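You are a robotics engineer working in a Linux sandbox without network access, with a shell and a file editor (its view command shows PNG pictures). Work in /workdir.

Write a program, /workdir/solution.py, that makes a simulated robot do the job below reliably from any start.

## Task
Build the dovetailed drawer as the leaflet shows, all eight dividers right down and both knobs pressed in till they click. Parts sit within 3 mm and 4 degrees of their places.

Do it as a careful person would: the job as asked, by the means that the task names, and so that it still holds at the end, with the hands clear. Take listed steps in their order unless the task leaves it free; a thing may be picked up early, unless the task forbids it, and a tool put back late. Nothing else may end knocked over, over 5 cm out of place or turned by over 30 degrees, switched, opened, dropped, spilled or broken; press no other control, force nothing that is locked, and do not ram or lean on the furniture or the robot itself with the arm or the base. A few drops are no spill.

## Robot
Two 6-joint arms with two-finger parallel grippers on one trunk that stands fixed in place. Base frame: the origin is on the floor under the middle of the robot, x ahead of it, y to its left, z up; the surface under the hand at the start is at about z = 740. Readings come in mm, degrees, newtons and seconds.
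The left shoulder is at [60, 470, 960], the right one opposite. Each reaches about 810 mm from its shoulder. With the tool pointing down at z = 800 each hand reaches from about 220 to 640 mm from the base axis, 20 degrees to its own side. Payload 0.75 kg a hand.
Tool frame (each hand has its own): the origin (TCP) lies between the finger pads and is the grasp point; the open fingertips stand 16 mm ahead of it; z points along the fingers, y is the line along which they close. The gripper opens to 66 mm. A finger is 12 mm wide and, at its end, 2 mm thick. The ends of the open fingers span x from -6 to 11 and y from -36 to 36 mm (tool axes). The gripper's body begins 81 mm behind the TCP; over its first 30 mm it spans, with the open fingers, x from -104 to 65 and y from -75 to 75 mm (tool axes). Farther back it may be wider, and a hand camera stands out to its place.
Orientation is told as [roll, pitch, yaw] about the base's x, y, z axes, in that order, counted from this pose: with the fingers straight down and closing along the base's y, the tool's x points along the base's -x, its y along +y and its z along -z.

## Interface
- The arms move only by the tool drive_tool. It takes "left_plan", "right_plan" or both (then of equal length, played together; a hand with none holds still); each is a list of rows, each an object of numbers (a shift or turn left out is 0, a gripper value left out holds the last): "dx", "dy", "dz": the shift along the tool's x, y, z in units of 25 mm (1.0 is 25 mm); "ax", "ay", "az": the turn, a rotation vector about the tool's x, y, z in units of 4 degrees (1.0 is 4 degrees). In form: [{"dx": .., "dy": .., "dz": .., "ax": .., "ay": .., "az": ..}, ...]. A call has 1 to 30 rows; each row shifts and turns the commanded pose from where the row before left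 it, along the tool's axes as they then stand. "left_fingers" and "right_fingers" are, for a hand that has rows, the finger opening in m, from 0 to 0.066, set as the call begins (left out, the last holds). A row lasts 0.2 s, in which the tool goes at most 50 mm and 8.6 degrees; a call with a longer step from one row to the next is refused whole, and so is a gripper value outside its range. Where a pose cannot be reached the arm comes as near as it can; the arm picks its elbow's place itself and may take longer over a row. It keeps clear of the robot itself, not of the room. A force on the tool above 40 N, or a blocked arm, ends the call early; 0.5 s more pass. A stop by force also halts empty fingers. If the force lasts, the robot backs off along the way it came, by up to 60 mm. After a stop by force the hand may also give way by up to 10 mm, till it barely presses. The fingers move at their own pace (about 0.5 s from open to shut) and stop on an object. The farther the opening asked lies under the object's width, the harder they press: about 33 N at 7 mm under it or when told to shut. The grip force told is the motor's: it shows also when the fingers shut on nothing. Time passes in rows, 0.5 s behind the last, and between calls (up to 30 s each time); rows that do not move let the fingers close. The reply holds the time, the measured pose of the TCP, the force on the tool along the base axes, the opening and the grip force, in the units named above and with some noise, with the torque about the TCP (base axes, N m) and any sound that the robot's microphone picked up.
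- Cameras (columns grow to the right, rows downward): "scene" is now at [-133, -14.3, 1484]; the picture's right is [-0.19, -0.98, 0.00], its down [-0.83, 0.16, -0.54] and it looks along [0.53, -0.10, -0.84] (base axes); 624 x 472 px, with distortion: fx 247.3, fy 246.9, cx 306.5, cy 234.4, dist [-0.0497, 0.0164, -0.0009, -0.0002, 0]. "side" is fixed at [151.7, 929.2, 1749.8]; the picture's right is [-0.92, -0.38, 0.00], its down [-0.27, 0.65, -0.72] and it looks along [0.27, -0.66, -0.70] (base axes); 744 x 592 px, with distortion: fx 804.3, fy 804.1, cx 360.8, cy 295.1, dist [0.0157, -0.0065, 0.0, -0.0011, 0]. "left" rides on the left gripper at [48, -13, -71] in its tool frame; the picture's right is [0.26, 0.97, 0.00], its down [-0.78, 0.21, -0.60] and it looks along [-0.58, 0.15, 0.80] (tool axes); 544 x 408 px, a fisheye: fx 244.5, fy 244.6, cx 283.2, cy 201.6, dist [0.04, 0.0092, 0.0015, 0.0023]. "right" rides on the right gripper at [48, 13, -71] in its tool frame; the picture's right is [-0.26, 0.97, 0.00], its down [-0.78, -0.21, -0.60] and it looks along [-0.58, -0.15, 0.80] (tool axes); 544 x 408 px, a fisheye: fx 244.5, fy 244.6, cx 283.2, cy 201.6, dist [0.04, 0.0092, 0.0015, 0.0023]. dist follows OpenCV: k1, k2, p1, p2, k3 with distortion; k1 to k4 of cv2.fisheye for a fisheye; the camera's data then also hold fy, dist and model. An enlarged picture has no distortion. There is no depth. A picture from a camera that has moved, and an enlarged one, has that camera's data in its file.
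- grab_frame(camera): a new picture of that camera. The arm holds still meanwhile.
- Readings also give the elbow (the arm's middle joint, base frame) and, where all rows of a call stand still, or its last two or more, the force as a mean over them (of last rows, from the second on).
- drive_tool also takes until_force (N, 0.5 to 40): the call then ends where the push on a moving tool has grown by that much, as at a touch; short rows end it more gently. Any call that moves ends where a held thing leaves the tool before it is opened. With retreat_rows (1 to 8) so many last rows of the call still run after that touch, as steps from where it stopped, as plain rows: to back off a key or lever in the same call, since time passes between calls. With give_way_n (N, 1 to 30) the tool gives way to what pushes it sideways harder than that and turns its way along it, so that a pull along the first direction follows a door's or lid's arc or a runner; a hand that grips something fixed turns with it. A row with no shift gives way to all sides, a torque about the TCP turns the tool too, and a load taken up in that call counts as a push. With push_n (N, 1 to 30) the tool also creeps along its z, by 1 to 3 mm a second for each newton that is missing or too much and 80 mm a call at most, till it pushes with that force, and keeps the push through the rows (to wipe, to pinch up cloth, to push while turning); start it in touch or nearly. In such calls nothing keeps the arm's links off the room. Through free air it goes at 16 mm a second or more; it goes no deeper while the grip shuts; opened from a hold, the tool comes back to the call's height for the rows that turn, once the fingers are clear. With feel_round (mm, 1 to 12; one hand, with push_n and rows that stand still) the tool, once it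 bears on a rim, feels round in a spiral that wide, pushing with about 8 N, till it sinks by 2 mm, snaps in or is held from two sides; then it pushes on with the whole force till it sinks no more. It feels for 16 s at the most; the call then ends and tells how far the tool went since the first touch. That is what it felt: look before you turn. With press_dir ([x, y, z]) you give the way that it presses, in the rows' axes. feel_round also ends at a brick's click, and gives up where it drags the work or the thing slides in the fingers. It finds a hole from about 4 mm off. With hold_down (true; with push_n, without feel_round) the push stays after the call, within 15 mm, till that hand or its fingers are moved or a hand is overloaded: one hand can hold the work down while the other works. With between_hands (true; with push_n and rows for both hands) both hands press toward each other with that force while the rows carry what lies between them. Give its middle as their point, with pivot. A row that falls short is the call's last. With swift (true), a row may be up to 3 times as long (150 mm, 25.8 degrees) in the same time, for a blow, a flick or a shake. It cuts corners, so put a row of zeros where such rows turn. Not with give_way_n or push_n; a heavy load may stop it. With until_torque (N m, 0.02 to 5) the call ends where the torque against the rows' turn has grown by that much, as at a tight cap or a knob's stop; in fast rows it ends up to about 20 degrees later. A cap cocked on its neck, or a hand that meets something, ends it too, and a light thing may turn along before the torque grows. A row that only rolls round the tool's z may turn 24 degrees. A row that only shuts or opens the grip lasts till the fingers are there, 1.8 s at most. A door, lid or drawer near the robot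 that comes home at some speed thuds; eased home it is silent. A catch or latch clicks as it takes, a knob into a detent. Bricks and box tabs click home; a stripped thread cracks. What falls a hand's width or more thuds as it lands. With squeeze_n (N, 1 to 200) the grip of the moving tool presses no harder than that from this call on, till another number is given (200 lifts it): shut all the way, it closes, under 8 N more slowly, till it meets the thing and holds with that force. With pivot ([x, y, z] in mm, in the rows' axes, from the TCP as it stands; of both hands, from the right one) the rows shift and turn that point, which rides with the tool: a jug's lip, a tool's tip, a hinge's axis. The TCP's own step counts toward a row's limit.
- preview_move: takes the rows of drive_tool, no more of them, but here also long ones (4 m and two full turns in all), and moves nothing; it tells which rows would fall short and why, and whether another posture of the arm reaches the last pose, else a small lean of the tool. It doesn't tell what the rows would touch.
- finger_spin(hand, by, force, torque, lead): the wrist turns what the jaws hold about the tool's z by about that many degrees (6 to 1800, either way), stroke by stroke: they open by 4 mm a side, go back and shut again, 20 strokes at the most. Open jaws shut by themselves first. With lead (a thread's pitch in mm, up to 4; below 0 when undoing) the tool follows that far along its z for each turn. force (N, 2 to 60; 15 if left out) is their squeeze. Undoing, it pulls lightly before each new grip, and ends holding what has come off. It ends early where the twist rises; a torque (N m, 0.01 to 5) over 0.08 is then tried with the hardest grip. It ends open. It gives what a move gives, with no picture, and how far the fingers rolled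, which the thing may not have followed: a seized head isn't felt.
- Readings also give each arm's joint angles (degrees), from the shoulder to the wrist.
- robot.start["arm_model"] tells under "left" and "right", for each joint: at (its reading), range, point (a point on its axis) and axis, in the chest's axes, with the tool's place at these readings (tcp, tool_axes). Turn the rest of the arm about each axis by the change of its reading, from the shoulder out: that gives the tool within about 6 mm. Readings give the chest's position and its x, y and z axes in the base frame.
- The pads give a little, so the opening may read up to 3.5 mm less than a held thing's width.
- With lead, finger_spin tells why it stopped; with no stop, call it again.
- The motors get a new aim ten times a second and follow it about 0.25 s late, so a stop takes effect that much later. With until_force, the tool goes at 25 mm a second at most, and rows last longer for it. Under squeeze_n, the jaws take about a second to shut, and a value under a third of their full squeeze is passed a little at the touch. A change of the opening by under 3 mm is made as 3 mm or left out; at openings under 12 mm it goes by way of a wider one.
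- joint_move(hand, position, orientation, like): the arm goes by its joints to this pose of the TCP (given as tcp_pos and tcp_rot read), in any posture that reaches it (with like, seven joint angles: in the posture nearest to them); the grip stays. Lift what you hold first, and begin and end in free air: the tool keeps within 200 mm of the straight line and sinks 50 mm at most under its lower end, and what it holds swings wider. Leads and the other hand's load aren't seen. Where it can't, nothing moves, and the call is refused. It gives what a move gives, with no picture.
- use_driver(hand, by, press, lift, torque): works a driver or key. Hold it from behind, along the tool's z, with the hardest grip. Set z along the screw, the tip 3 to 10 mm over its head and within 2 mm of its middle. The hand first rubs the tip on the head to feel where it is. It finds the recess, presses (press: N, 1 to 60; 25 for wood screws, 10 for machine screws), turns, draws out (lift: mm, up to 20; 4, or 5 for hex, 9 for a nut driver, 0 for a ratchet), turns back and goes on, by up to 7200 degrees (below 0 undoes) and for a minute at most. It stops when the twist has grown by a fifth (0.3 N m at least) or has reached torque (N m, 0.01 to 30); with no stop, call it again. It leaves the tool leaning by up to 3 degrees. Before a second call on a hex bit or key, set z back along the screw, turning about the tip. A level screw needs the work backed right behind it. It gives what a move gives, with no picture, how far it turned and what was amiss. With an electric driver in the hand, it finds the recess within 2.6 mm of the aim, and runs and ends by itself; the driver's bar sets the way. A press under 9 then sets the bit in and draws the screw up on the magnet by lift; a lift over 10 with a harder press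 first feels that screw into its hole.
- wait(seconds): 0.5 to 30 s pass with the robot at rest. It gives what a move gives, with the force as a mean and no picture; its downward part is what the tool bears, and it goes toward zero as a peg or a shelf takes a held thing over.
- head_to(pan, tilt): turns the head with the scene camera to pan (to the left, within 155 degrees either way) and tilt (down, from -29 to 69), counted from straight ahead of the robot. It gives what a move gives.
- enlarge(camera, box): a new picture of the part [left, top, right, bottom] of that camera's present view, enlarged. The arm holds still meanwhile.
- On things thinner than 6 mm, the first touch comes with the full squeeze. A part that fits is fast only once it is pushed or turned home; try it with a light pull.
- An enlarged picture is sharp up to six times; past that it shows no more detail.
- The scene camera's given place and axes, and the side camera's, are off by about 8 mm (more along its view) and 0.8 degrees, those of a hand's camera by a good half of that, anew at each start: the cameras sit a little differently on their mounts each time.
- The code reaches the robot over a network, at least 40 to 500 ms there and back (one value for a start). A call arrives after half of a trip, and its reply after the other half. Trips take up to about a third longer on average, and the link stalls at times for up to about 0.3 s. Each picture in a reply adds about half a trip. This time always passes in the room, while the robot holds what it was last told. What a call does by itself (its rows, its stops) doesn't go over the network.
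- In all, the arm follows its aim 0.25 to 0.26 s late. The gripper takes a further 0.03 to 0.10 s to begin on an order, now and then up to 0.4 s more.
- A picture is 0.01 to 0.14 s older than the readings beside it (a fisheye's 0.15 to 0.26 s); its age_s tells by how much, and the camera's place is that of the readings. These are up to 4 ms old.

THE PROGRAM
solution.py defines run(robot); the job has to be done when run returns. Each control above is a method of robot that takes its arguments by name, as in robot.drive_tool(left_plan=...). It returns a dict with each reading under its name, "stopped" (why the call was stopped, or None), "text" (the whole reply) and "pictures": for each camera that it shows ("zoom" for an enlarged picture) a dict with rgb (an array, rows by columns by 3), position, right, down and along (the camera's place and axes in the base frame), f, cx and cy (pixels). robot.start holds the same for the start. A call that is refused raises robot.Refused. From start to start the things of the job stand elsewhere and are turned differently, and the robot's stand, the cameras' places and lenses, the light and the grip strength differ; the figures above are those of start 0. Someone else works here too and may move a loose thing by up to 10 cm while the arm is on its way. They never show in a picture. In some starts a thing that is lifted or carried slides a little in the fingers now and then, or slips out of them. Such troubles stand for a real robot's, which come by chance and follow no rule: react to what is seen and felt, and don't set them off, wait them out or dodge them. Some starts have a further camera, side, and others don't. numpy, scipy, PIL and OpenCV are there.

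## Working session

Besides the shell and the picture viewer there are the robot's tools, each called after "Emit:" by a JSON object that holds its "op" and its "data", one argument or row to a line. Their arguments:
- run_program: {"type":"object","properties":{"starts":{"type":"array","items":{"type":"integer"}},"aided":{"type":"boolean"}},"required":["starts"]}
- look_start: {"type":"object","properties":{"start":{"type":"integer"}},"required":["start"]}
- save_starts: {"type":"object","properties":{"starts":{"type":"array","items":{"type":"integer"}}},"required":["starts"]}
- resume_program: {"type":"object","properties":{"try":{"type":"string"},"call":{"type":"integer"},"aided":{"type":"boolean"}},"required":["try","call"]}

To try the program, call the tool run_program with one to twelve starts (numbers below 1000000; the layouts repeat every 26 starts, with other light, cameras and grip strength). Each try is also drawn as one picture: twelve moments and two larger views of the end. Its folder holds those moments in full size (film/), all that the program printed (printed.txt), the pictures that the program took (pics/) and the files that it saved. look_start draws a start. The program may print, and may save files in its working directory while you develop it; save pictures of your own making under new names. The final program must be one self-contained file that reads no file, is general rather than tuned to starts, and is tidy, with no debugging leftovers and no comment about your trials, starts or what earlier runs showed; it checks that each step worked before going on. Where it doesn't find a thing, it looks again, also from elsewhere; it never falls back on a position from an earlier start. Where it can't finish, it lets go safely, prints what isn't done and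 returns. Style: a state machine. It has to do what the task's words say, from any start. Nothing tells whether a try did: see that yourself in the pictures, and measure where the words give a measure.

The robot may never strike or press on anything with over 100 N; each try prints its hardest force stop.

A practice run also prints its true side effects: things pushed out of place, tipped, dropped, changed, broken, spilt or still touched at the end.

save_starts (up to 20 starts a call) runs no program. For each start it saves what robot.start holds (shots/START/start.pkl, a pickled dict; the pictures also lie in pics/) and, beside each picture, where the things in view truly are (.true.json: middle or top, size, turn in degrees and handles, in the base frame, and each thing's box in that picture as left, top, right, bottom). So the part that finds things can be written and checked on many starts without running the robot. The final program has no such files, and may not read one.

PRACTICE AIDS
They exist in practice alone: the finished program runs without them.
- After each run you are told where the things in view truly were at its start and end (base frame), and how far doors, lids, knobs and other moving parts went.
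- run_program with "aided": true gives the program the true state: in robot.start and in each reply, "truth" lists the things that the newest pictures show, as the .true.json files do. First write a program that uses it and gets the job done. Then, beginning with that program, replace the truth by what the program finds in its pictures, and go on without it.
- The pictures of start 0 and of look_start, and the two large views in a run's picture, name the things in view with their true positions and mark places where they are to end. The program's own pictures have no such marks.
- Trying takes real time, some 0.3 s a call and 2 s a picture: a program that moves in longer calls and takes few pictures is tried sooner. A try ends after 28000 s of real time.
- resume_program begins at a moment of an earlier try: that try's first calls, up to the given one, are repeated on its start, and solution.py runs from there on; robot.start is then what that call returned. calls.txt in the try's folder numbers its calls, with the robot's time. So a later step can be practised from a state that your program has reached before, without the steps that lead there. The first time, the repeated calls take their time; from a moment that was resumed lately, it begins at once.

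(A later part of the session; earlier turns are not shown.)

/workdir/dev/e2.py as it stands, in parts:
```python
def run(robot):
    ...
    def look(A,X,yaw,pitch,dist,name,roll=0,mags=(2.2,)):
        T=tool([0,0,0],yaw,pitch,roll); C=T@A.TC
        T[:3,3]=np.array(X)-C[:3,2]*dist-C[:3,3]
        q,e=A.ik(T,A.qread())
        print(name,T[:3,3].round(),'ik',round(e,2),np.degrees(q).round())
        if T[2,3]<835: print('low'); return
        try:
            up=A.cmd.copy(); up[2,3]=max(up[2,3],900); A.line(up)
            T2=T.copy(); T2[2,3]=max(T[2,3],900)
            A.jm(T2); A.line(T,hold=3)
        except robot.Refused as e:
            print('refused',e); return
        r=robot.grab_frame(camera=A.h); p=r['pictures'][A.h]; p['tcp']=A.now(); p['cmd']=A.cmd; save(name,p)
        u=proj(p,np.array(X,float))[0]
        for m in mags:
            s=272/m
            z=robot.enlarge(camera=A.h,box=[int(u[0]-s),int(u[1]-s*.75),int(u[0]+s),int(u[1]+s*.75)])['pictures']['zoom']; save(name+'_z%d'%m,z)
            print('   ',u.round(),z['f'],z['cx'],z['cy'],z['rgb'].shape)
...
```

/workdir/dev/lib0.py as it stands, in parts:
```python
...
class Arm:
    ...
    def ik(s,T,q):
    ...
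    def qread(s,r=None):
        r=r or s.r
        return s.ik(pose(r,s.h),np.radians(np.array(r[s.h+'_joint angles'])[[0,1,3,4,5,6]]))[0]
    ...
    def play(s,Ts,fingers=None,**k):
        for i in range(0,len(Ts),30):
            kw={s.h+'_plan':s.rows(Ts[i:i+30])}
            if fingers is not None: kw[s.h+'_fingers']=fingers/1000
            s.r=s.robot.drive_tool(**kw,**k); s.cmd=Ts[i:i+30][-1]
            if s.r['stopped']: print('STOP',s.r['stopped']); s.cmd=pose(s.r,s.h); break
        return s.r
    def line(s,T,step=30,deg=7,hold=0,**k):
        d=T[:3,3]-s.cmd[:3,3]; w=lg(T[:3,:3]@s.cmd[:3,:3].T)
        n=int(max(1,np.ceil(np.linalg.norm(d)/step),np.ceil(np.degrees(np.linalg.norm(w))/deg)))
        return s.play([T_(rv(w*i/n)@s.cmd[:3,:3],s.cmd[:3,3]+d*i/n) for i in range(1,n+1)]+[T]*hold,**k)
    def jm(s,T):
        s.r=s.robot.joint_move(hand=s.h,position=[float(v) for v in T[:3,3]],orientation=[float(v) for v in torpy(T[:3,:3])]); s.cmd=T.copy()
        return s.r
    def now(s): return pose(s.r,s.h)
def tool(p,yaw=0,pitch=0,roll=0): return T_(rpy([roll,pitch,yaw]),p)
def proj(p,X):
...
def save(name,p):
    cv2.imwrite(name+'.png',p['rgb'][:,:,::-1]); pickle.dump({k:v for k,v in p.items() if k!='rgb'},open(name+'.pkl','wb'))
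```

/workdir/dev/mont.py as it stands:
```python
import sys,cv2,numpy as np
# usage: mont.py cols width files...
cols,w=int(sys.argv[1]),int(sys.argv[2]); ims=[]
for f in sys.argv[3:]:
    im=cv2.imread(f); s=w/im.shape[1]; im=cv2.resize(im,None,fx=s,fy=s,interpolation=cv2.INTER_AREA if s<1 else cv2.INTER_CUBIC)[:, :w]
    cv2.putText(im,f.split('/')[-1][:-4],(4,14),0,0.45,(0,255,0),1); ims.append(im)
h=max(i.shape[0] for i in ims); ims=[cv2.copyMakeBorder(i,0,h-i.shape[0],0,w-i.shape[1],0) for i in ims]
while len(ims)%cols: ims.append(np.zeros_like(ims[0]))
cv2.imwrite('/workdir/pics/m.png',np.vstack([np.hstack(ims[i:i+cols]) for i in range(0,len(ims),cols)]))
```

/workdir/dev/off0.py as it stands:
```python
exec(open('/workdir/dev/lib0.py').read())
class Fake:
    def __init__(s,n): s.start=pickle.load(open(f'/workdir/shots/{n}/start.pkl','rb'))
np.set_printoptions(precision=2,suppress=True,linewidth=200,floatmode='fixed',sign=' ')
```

```bash
cd /workdir && cat $(ls -d runs/* | tail -1)/printed.txt
```

```text
jm          3.8 dq [ 0.11  0.41  0.57 -0.02  0.55  0.42] dp [-3.40  3.60 -6.70] dr [ 1.30  0.80  0.31] F [-10.10  14.20  -0.50]
wait        5.1 dq [ 0.11  0.45  0.50 -0.05  0.44  0.43] dp [-3.00  3.10 -6.70] dr [ 1.20  0.70  0.31] F [-7.00  9.40  0.70]
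wait        6.4 dq [ 0.08  0.42  0.54  0.00  0.34  0.38] dp [-2.80  3.00 -6.70] dr [ 1.10  0.70  0.31] F [-5.20  9.40  0.50]
wait        7.6 dq [ 0.08  0.48  0.44  0.00  0.38  0.39] dp [-2.70  2.80 -6.70] dr [ 1.10  0.70  0.31] F [-5.40  8.50  0.30]
wait        8.9 dq [ 0.08  0.52  0.39  0.00  0.40  0.38] dp [-2.60  2.70 -6.80] dr [ 1.10  0.70  0.31] F [-5.80  6.80  0.30]
wait       10.3 dq [ 0.10  0.60  0.27 -0.08  0.37  0.42] dp [-2.30  2.30 -7.00] dr [ 1.10  0.60  0.31] F [-3.60  4.90  1.40]
still      11.3 dq [ 0.10  0.61  0.29 -0.08  0.36  0.42] dp [-2.30  2.30 -7.10] dr [ 1.10  0.60  0.31] F [-3.40  5.20  1.50]
still      12.3 dq [ 0.10  0.65  0.23 -0.08  0.37  0.42] dp [-2.20  2.20 -7.20] dr [ 1.10  0.60  0.31] F [-2.80  4.70  1.10]
still      13.2 dq [ 0.09  0.66  0.22 -0.08  0.37  0.41] dp [-2.10  2.20 -7.30] dr [ 1.10  0.60  0.31] F [-2.20  4.90  2.10]
still      14.2 dq [ 0.09  0.67  0.23 -0.08  0.35  0.41] dp [-2.10  2.20 -7.40] dr [ 1.10  0.60  0.31] F [-2.80  4.50  2.20]
still      15.2 dq [ 0.08  0.69  0.22 -0.08  0.35  0.40] dp [-2.00  2.20 -7.50] dr [ 1.10  0.60  0.31] F [-2.70  3.60  1.00]
still      16.2 dq [ 0.08  0.70  0.26 -0.08  0.28  0.40] dp [-2.00  2.20 -7.90] dr [ 1.10  0.60  0.31] F [-2.90  2.80  0.40]
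tiny       17.2 dq [ 0.07  0.72  0.25 -0.08  0.28  0.39] dp [-1.90  2.20 -8.00] dr [ 1.10  0.60  0.31] F [-2.80  3.40  1.30]
tiny       18.2 dq [ 0.08  0.75  0.22 -0.08  0.28  0.40] dp [-1.90  2.10 -8.11] dr [ 1.10  0.60  0.31] F [-2.50  3.30  0.90]
tiny       19.2 dq [ 0.07  0.77  0.21 -0.08  0.27  0.39] dp [-1.80  2.10 -8.20] dr [ 1.10  0.60  0.31] F [-2.60  3.30  1.40]
tiny       20.1 dq [ 0.07  0.77  0.22 -0.08  0.26  0.39] dp [-1.80  2.10 -8.31] dr [ 1.10  0.60  0.31] F [-2.00  3.30  1.30]
tiny       21.1 dq [ 0.07  0.77  0.23 -0.08  0.24  0.39] dp [-1.80  2.10 -8.40] dr [ 1.10  0.60  0.31] F [-1.70  3.50  1.50]
tiny       22.1 dq [ 0.07  0.75  0.25 -0.08  0.26  0.39] dp [-1.80  2.20 -8.21] dr [ 1.10  0.60  0.31] F [-2.20  2.70  0.80]
fast       24.4 dq [ 0.03  0.79 -0.50 -0.04  0.51  0.34] dp [-0.40  0.30 -4.80] dr [ 0.70  0.40  0.30] F [ 3.70 -5.10  4.50]
 +w2       27.3 dq [ 0.07  0.83 -0.37 -0.09  0.43  0.39] dp [-0.70  0.50 -5.80] dr [ 0.80  0.40  0.30] F [ 2.70 -3.30  3.30]
fast       29.7 dq [ 0.06  0.78 -0.49 -0.04  0.51  0.36] dp [-0.60  0.20 -4.80] dr [ 0.70  0.40  0.30] F [ 3.40 -5.20  3.80]
 +w2       32.4 dq [ 0.04  0.79 -0.25 -0.09  0.35  0.36] dp [-0.60  0.80 -6.10] dr [ 0.80  0.40  0.30] F [ 3.20 -3.50  3.40]
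fast       34.8 dq [ 0.05  0.85 -0.27 -0.06  0.45  0.36] dp [-0.90  1.00 -6.50] dr [ 0.90  0.50  0.30] F [ 3.90 -6.60  3.40]
 +w2       37.6 dq [ 0.06  0.91 -0.09 -0.12  0.30  0.38] dp [-1.00  1.30 -8.00] dr [ 1.00  0.50  0.30] F [ 2.80 -5.20  2.80]
fast       40.0 dq [ 0.06  0.86 -0.44 -0.09  0.48  0.38] dp [-0.60  0.40 -5.70] dr [ 0.80  0.40  0.30] F [ 3.80 -6.00  4.20]
 +w2       42.8 dq [ 0.05  0.87 -0.32 -0.15  0.42  0.37] dp [-0.50  0.90 -6.50] dr [ 0.90  0.40  0.30] F [ 2.50 -3.40  3.40]
fast       45.2 dq [ 0.04  0.95 -0.63 -0.09  0.57  0.36] dp [-0.20  0.20 -5.60] dr [ 0.80  0.40  0.30] F [ 3.70 -6.10  3.90]
 +w2       48.0 dq [ 0.03  0.99 -0.50 -0.06  0.53  0.35] dp [-0.50  0.60 -6.70] dr [ 0.90  0.50  0.30] F [ 2.00 -4.00  2.70]
fast       50.3 dq [ 0.03  0.92 -0.23 -0.12  0.42  0.35] dp [-0.70  1.30 -7.40] dr [ 1.00  0.50  0.30] F [ 4.20 -6.50  3.10]
 +w2       53.1 dq [ 0.03  0.91 -0.01 -0.03  0.27  0.34] dp [-1.20  1.50 -8.40] dr [ 1.00  0.60  0.31] F [ 3.80 -4.70  2.70]
slow       58.9 dq [ 0.02  0.88 -0.20 -0.06  0.35  0.34] dp [-0.70  1.10 -7.20] dr [ 0.90  0.50  0.30] F [ 4.30 -6.20  3.10]
slow       64.8 dq [ 0.00  0.91 -0.26 -0.06  0.38  0.32] dp [-0.50  1.10 -7.10] dr [ 0.90  0.50  0.30] F [ 5.00 -7.40  4.30]
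slow       70.6 dq [ 0.02  0.93 -0.32 -0.06  0.42  0.34] dp [-0.60  0.90 -7.00] dr [ 0.90  0.50  0.30] F [ 4.20 -6.90  3.50]
slow       76.4 dq [ 0.07  0.89 -0.25 -0.15  0.34  0.40] dp [-0.70  0.80 -7.00] dr [ 0.90  0.40  0.30] F [ 4.10 -6.90  4.00]
slow       82.2 dq [-0.01  0.86 -0.18 -0.06  0.35  0.21] dp [-0.50  1.30 -7.10] dr [ 0.90  0.50  0.20] F [ 3.50 -6.60  3.20]
hold12     87.6 dq [ 0.01  0.93 -0.30 -0.06  0.40  0.32] dp [-0.50  1.00 -7.10] dr [ 0.90  0.50  0.30] F [ 5.30 -7.30  4.00]
hold12     93.0 dq [ 0.03  0.85  0.06 -0.12  0.21  0.35] dp [-0.90  1.70 -8.20] dr [ 1.00  0.50  0.30] F [ 3.40 -4.70  2.30]
hold12     98.4 dq [ 0.06  0.94 -0.25 -0.12  0.42  0.38] dp [-0.90  1.10 -7.50] dr [ 1.00  0.50  0.30] F [ 3.70 -4.80  2.70]
hold12    103.7 dq [-0.02  0.93 -0.38 -0.06  0.48  0.29] dp [-0.20  1.10 -6.70] dr [ 0.90  0.50  0.30] F [ 2.80 -5.10  2.70]
hold12    109.2 dq [ 0.00  0.99  0.06 -0.09  0.20  0.32] dp [-0.90  1.90 -9.50] dr [ 1.10  0.60  0.31] F [ 3.40 -5.60  3.20]
step2     111.2 dq [ 0.04  1.84  0.46 -0.17  0.20  0.28] dp [ -1.90   3.40 -19.50] dr [ 2.20  1.20  0.22] F [-3.80  5.70 -3.80]
step2     112.2 dq [ 0.00  1.82  0.02 -0.10  0.36  0.23] dp [ -1.20   2.40 -17.00] dr [ 1.90  1.10  0.22] F [ 5.00 -6.50  0.90]
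step2     113.2 dq [ 0.01  1.65 -0.01 -0.15  0.28  0.34] dp [ -0.80   2.10 -15.30] dr [ 1.70  0.90  0.31] F [ 5.80 -9.10  2.30]
step2     114.2 dq [ 0.04  1.69 -0.48 -0.13  0.49  0.37] dp [ -0.50   0.90 -13.30] dr [ 1.50  0.80  0.31] F [  7.00 -10.70   3.80]
step2     115.2 dq [ 0.02  1.68 -0.23 -0.10  0.39  0.24] dp [ -0.80   1.60 -14.40] dr [ 1.60  0.90  0.21] F [  8.30 -11.20   2.70]
step2     116.1 dq [ 0.03  1.55 -0.27 -0.13  0.42  0.25] dp [ -0.70   1.50 -13.00] dr [ 1.50  0.80  0.21] F [ 6.90 -9.40  2.30]
step2     117.1 dq [ 0.02  1.41 -0.23 -0.11  0.29  0.24] dp [ -0.50   1.20 -12.00] dr [ 1.30  0.70  0.21] F [ 6.60 -9.70  3.30]
step2     118.1 dq [ 0.03  1.40 -0.14 -0.16  0.30  0.26] dp [ -0.70   1.60 -12.30] dr [ 1.40  0.70  0.21] F [ 6.30 -9.10  3.30]
step2     119.2 dq [ 0.01  1.31 -0.27 -0.11  0.43  0.23] dp [ -0.60   1.50 -10.80] dr [ 1.30  0.70  0.21] F [ 5.90 -8.50  3.90]
step2     120.1 dq [ 0.05  1.24 -0.29 -0.14  0.39  0.28] dp [ -0.70   1.10 -10.00] dr [ 1.20  0.60  0.21] F [ 6.10 -8.80  3.10]
step2     121.1 dq [ 0.03  1.13 -0.36 -0.12  0.34  0.25] dp [-0.30  0.70 -8.70] dr [ 1.00  0.50  0.20] F [ 4.90 -7.90  3.10]
step2     122.1 dq [ 0.01  1.11 -0.09 -0.09  0.23  0.23] dp [-0.70  1.40 -9.90] dr [ 1.10  0.60  0.21] F [ 6.10 -7.80  3.20]
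step2     123.1 dq [ 0.01  1.05 -0.04 -0.09  0.24  0.23] dp [-0.80  1.60 -9.60] dr [ 1.10  0.60  0.21] F [ 5.60 -8.60  3.50]
step2     124.1 dq [ 0.01  0.98 -0.26 -0.09  0.53  0.23] dp [-0.80  1.60 -7.80] dr [ 1.10  0.60  0.21] F [ 0.10 -0.20  3.20]
step2     125.1 dq [ 0.03  0.94 -0.30 -0.06  0.39  0.24] dp [-0.60  0.90 -7.20] dr [ 0.90  0.50  0.20] F [ 4.80 -6.30  4.10]
up3       127.3 dq [ 0.02  0.59  0.17 -0.07 -0.10  0.24] dp [-0.60  1.00 -6.40] dr [ 0.60  0.30  0.20] F [-3.50  4.80  0.30]
up3       128.2 dq [ 0.02  0.79  0.38 -0.09  0.08  0.24] dp [-1.50  2.50 -9.30] dr [ 1.10  0.60  0.21] F [-7.50 11.60 -1.50]
up3       129.2 dq [ 0.03  0.91  0.64 -0.11 -0.09  0.26] dp [ -1.90   3.10 -11.80] dr [ 1.30  0.70  0.21] F [-9.10 13.40 -2.60]
up3       130.3 dq [ 0.03  1.05  0.65 -0.13 -0.01  0.26] dp [ -2.00   3.50 -13.10] dr [ 1.50  0.80  0.21] F [-7.90 13.00 -2.60]
up3       131.2 dq [ 0.04  1.18  0.89 -0.16 -0.15  0.28] dp [ -2.40   4.00 -15.50] dr [ 1.70  0.90  0.21] F [-7.40 11.80 -3.70]
up3       132.2 dq [ 0.02  1.28  0.87 -0.07 -0.18  0.25] dp [ -2.40   3.80 -16.40] dr [ 1.70  1.00  0.21] F [-8.00 11.90 -3.50]
up3       133.2 dq [ 0.02  1.38  0.69 -0.07 -0.10  0.25] dp [ -2.10   3.40 -16.40] dr [ 1.70  1.00  0.21] F [-7.40 12.00 -3.90]
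up3       134.2 dq [ 0.04  1.48  0.58 -0.13  0.00  0.27] dp [ -2.00   3.30 -16.70] dr [ 1.80  1.00  0.22] F [-7.10 11.00 -3.80]
up3       135.2 dq [ 0.06  1.56  0.85 -0.15 -0.14  0.30] dp [ -2.50   3.80 -18.90] dr [ 2.00  1.10  0.22] F [-6.50  9.80 -4.50]
up3       136.2 dq [ 0.07  1.64  0.86 -0.15 -0.22  0.31] dp [ -2.40   3.50 -19.70] dr [ 2.00  1.10  0.22] F [-6.40  9.80 -4.70]
up3       137.3 dq [ 0.04  1.74  0.87 -0.12 -0.20  0.27] dp [ -2.30   3.70 -20.70] dr [ 2.10  1.20  0.22] F [-6.40  8.80 -5.20]
up3       138.3 dq [ 0.04  1.86  0.64 -0.12 -0.09  0.27] dp [ -2.00   3.20 -20.60] dr [ 2.10  1.20  0.22] F [-5.80  9.20 -4.10]
up3       139.3 dq [ 0.02  1.83  0.43 -0.07  0.06  0.24] dp [ -1.70   2.80 -19.30] dr [ 2.00  1.20  0.22] F [-6.70 10.10 -4.00]
up3       140.2 dq [ 0.01  1.87  0.65 -0.12 -0.11  0.24] dp [ -1.60   3.10 -20.80] dr [ 2.10  1.20  0.22] F [-5.50  9.20 -5.30]
up3       141.2 dq [ 0.01  1.98  0.62 -0.09 -0.04  0.24] dp [ -1.70   3.10 -21.60] dr [ 2.20  1.30  0.22] F [-5.70  8.70 -5.10]
up3       142.3 dq [ 0.03  1.97  0.80 -0.14 -0.14  0.27] dp [ -1.90   3.30 -22.50] dr [ 2.30  1.30  0.23] F [-4.30  7.90 -5.40]
up3       143.3 dq [ 0.03  2.02  0.79 -0.14 -0.17  0.26] dp [ -1.70   3.10 -22.90] dr [ 2.30  1.30  0.23] F [-4.90  8.20 -6.00]
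up3       144.3 dq [ 0.02  1.97  0.97 -0.14 -0.29  0.26] dp [ -1.70   3.20 -23.30] dr [ 2.30  1.30  0.23] F [-5.30  8.20 -5.80]
up3       145.3 dq [-0.00  1.98  0.79 -0.14 -0.13  0.23] dp [ -1.40   3.10 -22.50] dr [ 2.30  1.30  0.23] F [-5.00  6.80 -5.10]
up3       146.3 dq [ 0.03  2.05  0.67 -0.14 -0.09  0.26] dp [ -1.40   2.60 -22.60] dr [ 2.30  1.30  0.23] F [-5.30  8.60 -5.00]
```

```bash
cd /workdir && python3 - <<'EOF'
exec(open('/workdir/dev/off0.py').read())
def ortho(p,z,x0=-100,x1=1000,y0=-700,y1=700,s=3.):
    xs=np.arange(x1,x0,-s); ys=np.arange(y1,y0,-s); X,Y=np.meshgrid(xs,ys,indexing='ij')
    uv=proj(p,np.c_[X.ravel(),Y.ravel(),np.full(X.size,z)]).reshape(*X.shape,2).astype(np.float32)
    im=cv2.remap(p['rgb'][:,:,::-1].copy(),uv[...,0],uv[...,1],cv2.INTER_LINEAR)
    im=(255*(im/255.)**0.6).astype(np.uint8)
    for x in range(0,1000,100): cv2.line(im,(0,int((x1-x)/s)),(12,int((x1-x)/s)),(0,255,0)); cv2.line(im,(228,int((x1-x)/s)),(238,int((x1-x)/s)),(0,255,0));cv2.putText(im,str(x),(14,int((x1-x)/s)+4),0,0.35,(0,255,0))
    return im
t=[]
for n in (0,1,9,15,17,25):
    t.append(ortho(Fake(n).start['pictures']['side'],740))
for n,c in ((0,'scene'),(0,'side'),(9,'side')):
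    t.append(ortho(Fake(n).start['pictures'][c],885))
cv2.imwrite('pics/m.png',np.vstack([np.hstack(t[i:i+3]) for i in (0,3,6)]))
EOF
```

```text
(no output)
```

View /workdir/pics/m.png

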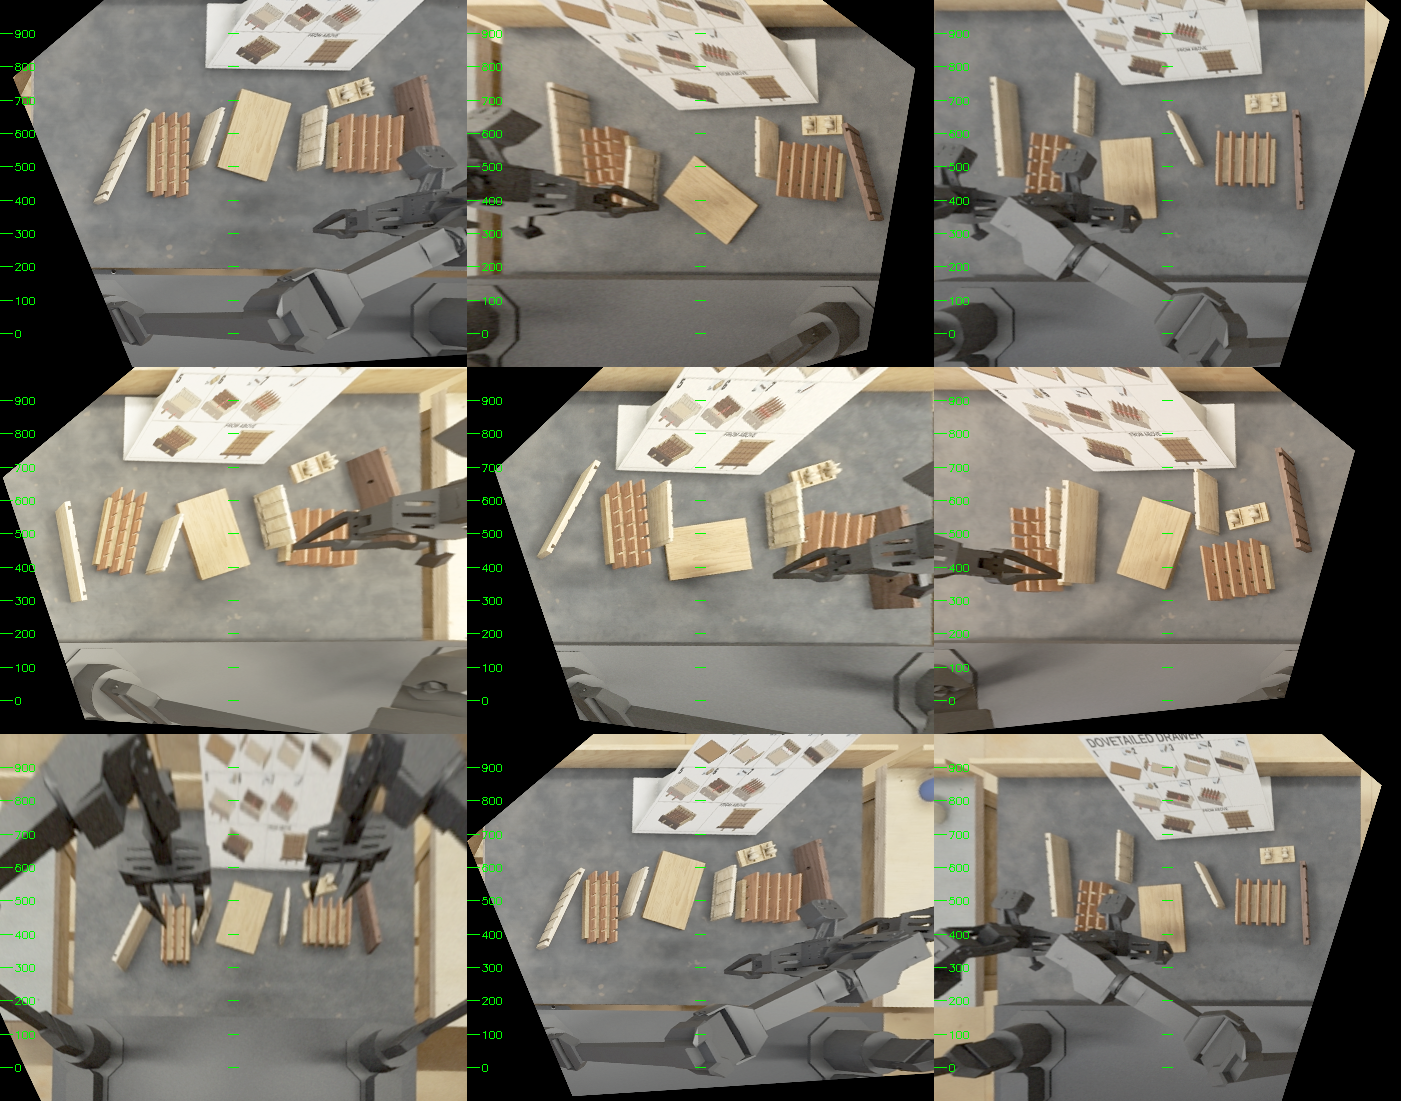

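```bash
cd /workdir
cat > dev/e5.py <<'EOF'
def run(robot):
    L,R=Arm(robot,'left'),Arm(robot,'right')
    def look(A,X,yaw,pitch,dist,name,roll=0,mags=(2.2,)):
        T=tool([0,0,0],yaw,pitch,roll); C=T@A.TC
        T[:3,3]=np.array(X)-C[:3,2]*dist-C[:3,3]
        q,e=A.ik(T,A.qread())
        print(name,T[:3,3].round(),'ik',round(e,2),np.degrees(q).round())
        if T[2,3]<830 or e>1: print('low'); return
        try:
            up=A.cmd.copy(); up[2,3]=max(up[2,3],900); A.line(up)
            T2=T.copy(); T2[2,3]=max(T[2,3],900)
            A.jm(T2); A.line(T,hold=3)
        except robot.Refused as e:
            print('refused',e); return
        r=robot.grab_frame(camera=A.h); p=r['pictures'][A.h]; p['tcp']=A.now(); p['cmd']=A.cmd; save(name,p)
        u=proj(p,np.array(X,float))[0]
        for m in mags:
            s=272/m
            z=robot.enlarge(camera=A.h,box=[int(u[0]-s),int(u[1]-s*.75),int(u[0]+s),int(u[1]+s*.75)])['pictures']['zoom']; save(name+'_z%d'%m,z)
    # start 4
    L.jm(tool([330,450,1000],0))
    look(R,[600,-304,760],15,-10,200,'knob_a',mags=(2.5,))
    look(R,[592,-275,760],105,0,190,'knob_b',mags=(2.5,6))
    look(R,[608,-333,760],100,20,160,'knob_c',mags=(2.5,6))
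    look(R,[403,-183,770],-90,0,180,'sideR_in',mags=(2,))
    look(R,[403,-183,770],-60,-15,220,'sideR_in2',mags=(2,))
    look(R,[335,-183,755],-20,-5,190,'sideR_end',mags=(3,6))
    look(R,[288,-84,748],80,-20,250,'bot_a',mags=(3,6))
    look(R,[288,-84,748],80,10,180,'bot_b',mags=(3,6))
    look(R,[454,-402,767],90,-15,240,'short_a',mags=(2,))
    look(R,[378,-402,755],60,-15,250,'short_b',mags=(3,6))
    R.jm(tool([330,-450,1000],0))
    look(L,[427,128,770],90,0,180,'sideL_in',mags=(2,))
    for w in (16,6,0):
        L.play([L.cmd]*5,fingers=w); p=robot.grab_frame(camera='left')['pictures']['left']; p['tcp']=L.now(); p['w']=L.r['left_width']; save('fing%d'%w,p); print(w,L.r['left_width'])
    for n in ('scene','side'):
        p=robot.start['pictures'][n]; u=proj(p,L.now()[:3,3]+[0,0,60])[0]; s=50 if n=='scene' else 130
        save('grip_'+n,robot.enlarge(camera=n,box=[int(u[0]-s),int(u[1]-s*.8),int(u[0]+s),int(u[1]+s*.8)])['pictures']['zoom'])
    print(L.now().round(2))
EOF
cat dev/lib0.py dev/e5.py > solution.py
```

```text
(no output)
```

Emit:
{"op": "run_program", "data": {
  "starts": [4],
  "aided": true
}}

```text
start 4: the program ran to its end; ended at 68 s after 60 calls; force stops 0; side effects: none; picture: runs/010_start4/film.png
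truly, at the start (base frame, mm): oak drawer bottom middle [408.0, -9.0, 745.0], turned 180.0 degrees; dovetailed side middle [427.0, 128.0, 768.0], turned -89.0 degrees; dovetailed side middle [403.0, -183.0, 768.0], turned 92.0 degrees; ash back board middle [605.0, 465.0, 768.0], turned -49.0 degrees; walnut face board middle [639.0, -476.0, 768.0], turned -168.0 degrees; long divider middle [555.0, 281.0, 767.0], turned -8.0 degrees; long divider middle [550.0, 247.0, 767.0], turned -8.0 degrees; long divider middle [545.0, 212.0, 767.0], turned -8.0 degrees; short divider middle [456.0, -262.0, 767.0], turned -1.0 degrees; short divider middle [455.0, -297.0, 767.0], turned -1.0 degrees; short divider middle [454.0, -332.0, 767.0], turned -1.0 degrees; short divider middle [453.0, -367.0, 767.0], turned -1.0 degrees; short divider middle [452.0, -402.0, 767.0], turned -1.0 degrees; turned knob middle [592.0, -275.0, 760.0], turned -75.0 degrees; turned knob middle [608.0, -333.0, 760.0], turned -75.0 degrees; wide grooved holder middle [454.0, -332.0, 749.0], turned -91.0 degrees
truly, at the end (base frame, mm): oak drawer bottom middle [408.0, -9.0, 745.0], turned 180.0 degrees; dovetailed side middle [427.0, 128.0, 768.0], turned -89.0 degrees; dovetailed side middle [403.0, -183.0, 768.0], turned 92.0 degrees; ash back board middle [605.0, 465.0, 768.0], turned -49.0 degrees; walnut face board middle [639.0, -476.0, 768.0], turned -168.0 degrees; long divider middle [555.0, 281.0, 767.0], turned -8.0 degrees; long divider middle [550.0, 247.0, 767.0], turned -8.0 degrees; long divider middle [545.0, 212.0, 767.0], turned -8.0 degrees; short divider middle [456.0, -262.0, 767.0], turned -1.0 degrees; short divider middle [455.0, -297.0, 767.0], turned -1.0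 degrees; short divider middle [454.0, -332.0, 767.0], turned -1.0 degrees; short divider middle [453.0, -367.0, 767.0], turned -1.0 degrees; short divider middle [452.0, -402.0, 767.0], turned -1.0 degrees; turned knob middle [592.0, -275.0, 760.0], turned -75.0 degrees; turned knob middle [608.0, -333.0, 760.0], turned -75.0 degrees; narrow grooved holder middle [550.0, 247.0, 749.0], turned -98.0 degrees
knob_a [ 516. -308.  837.] ik 0.0 [20. 29. 94. -1. 48.  6.]
knob_b [ 592. -339.  842.] ik 0.0 [ 14.  47.  59.  -0.  74. -91.]
knob_c [ 600. -357.  829.] ik 0.0 [ 19.  51.  55. -20.  78. -76.]
low
sideR_in [ 418. -127.  844.] ik 178.94 [  44.   36.   79.    0.   65. -175.]
low
sideR_in2 [369. -83. 852.] ik 0.0 [ 57.  40.  72. -14.  76. 121.]
sideR_end [ 276. -144.  831.] ik 0.0 [ 59.  20. 110.  -6.  49.  83.]
bot_a [ 240. -212.  837.] ik 0.0 [ 49.   1. 140.  26.  24. -54.]
bot_b [ 266. -123.  830.] ik 0.0 [ 61.  27.  98.  -4.  64. -17.]
short_a [ 430. -521.  861.] ik 0.0 [ -15.   16.  110.   17.   59. -115.]
short_b [ 293. -499.  855.] ik 0.0 [-20.  -9. 145.  22.  43. -96.]
sideL_in [441.  72. 843.] ik 0.0 [ 46.  47.  57.   0.  75. 136.]
16 16.3
6 6.4
0 0.0
[[-0.000e+00 -1.000e+00 -1.000e-02  4.392e+02]
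 [-1.000e+00  0.000e+00  1.000e-02  7.460e+01]
 [-1.000e-02  1.000e-02 -1.000e+00  8.342e+02]
 [ 0.000e+00  0.000e+00  0.000e+00  1.000e+00]]
```

```bash
cd /workdir/runs/010_start4; python3 ../../dev/mont.py 3 544 knob_b_z6.png sideR_end_z6.png bot_a_z6.png bot_b_z6.png short_b_z6.png sideL_in_z2.png fing16.png fing6.png grip_side.png
```

```text
(no output)
```

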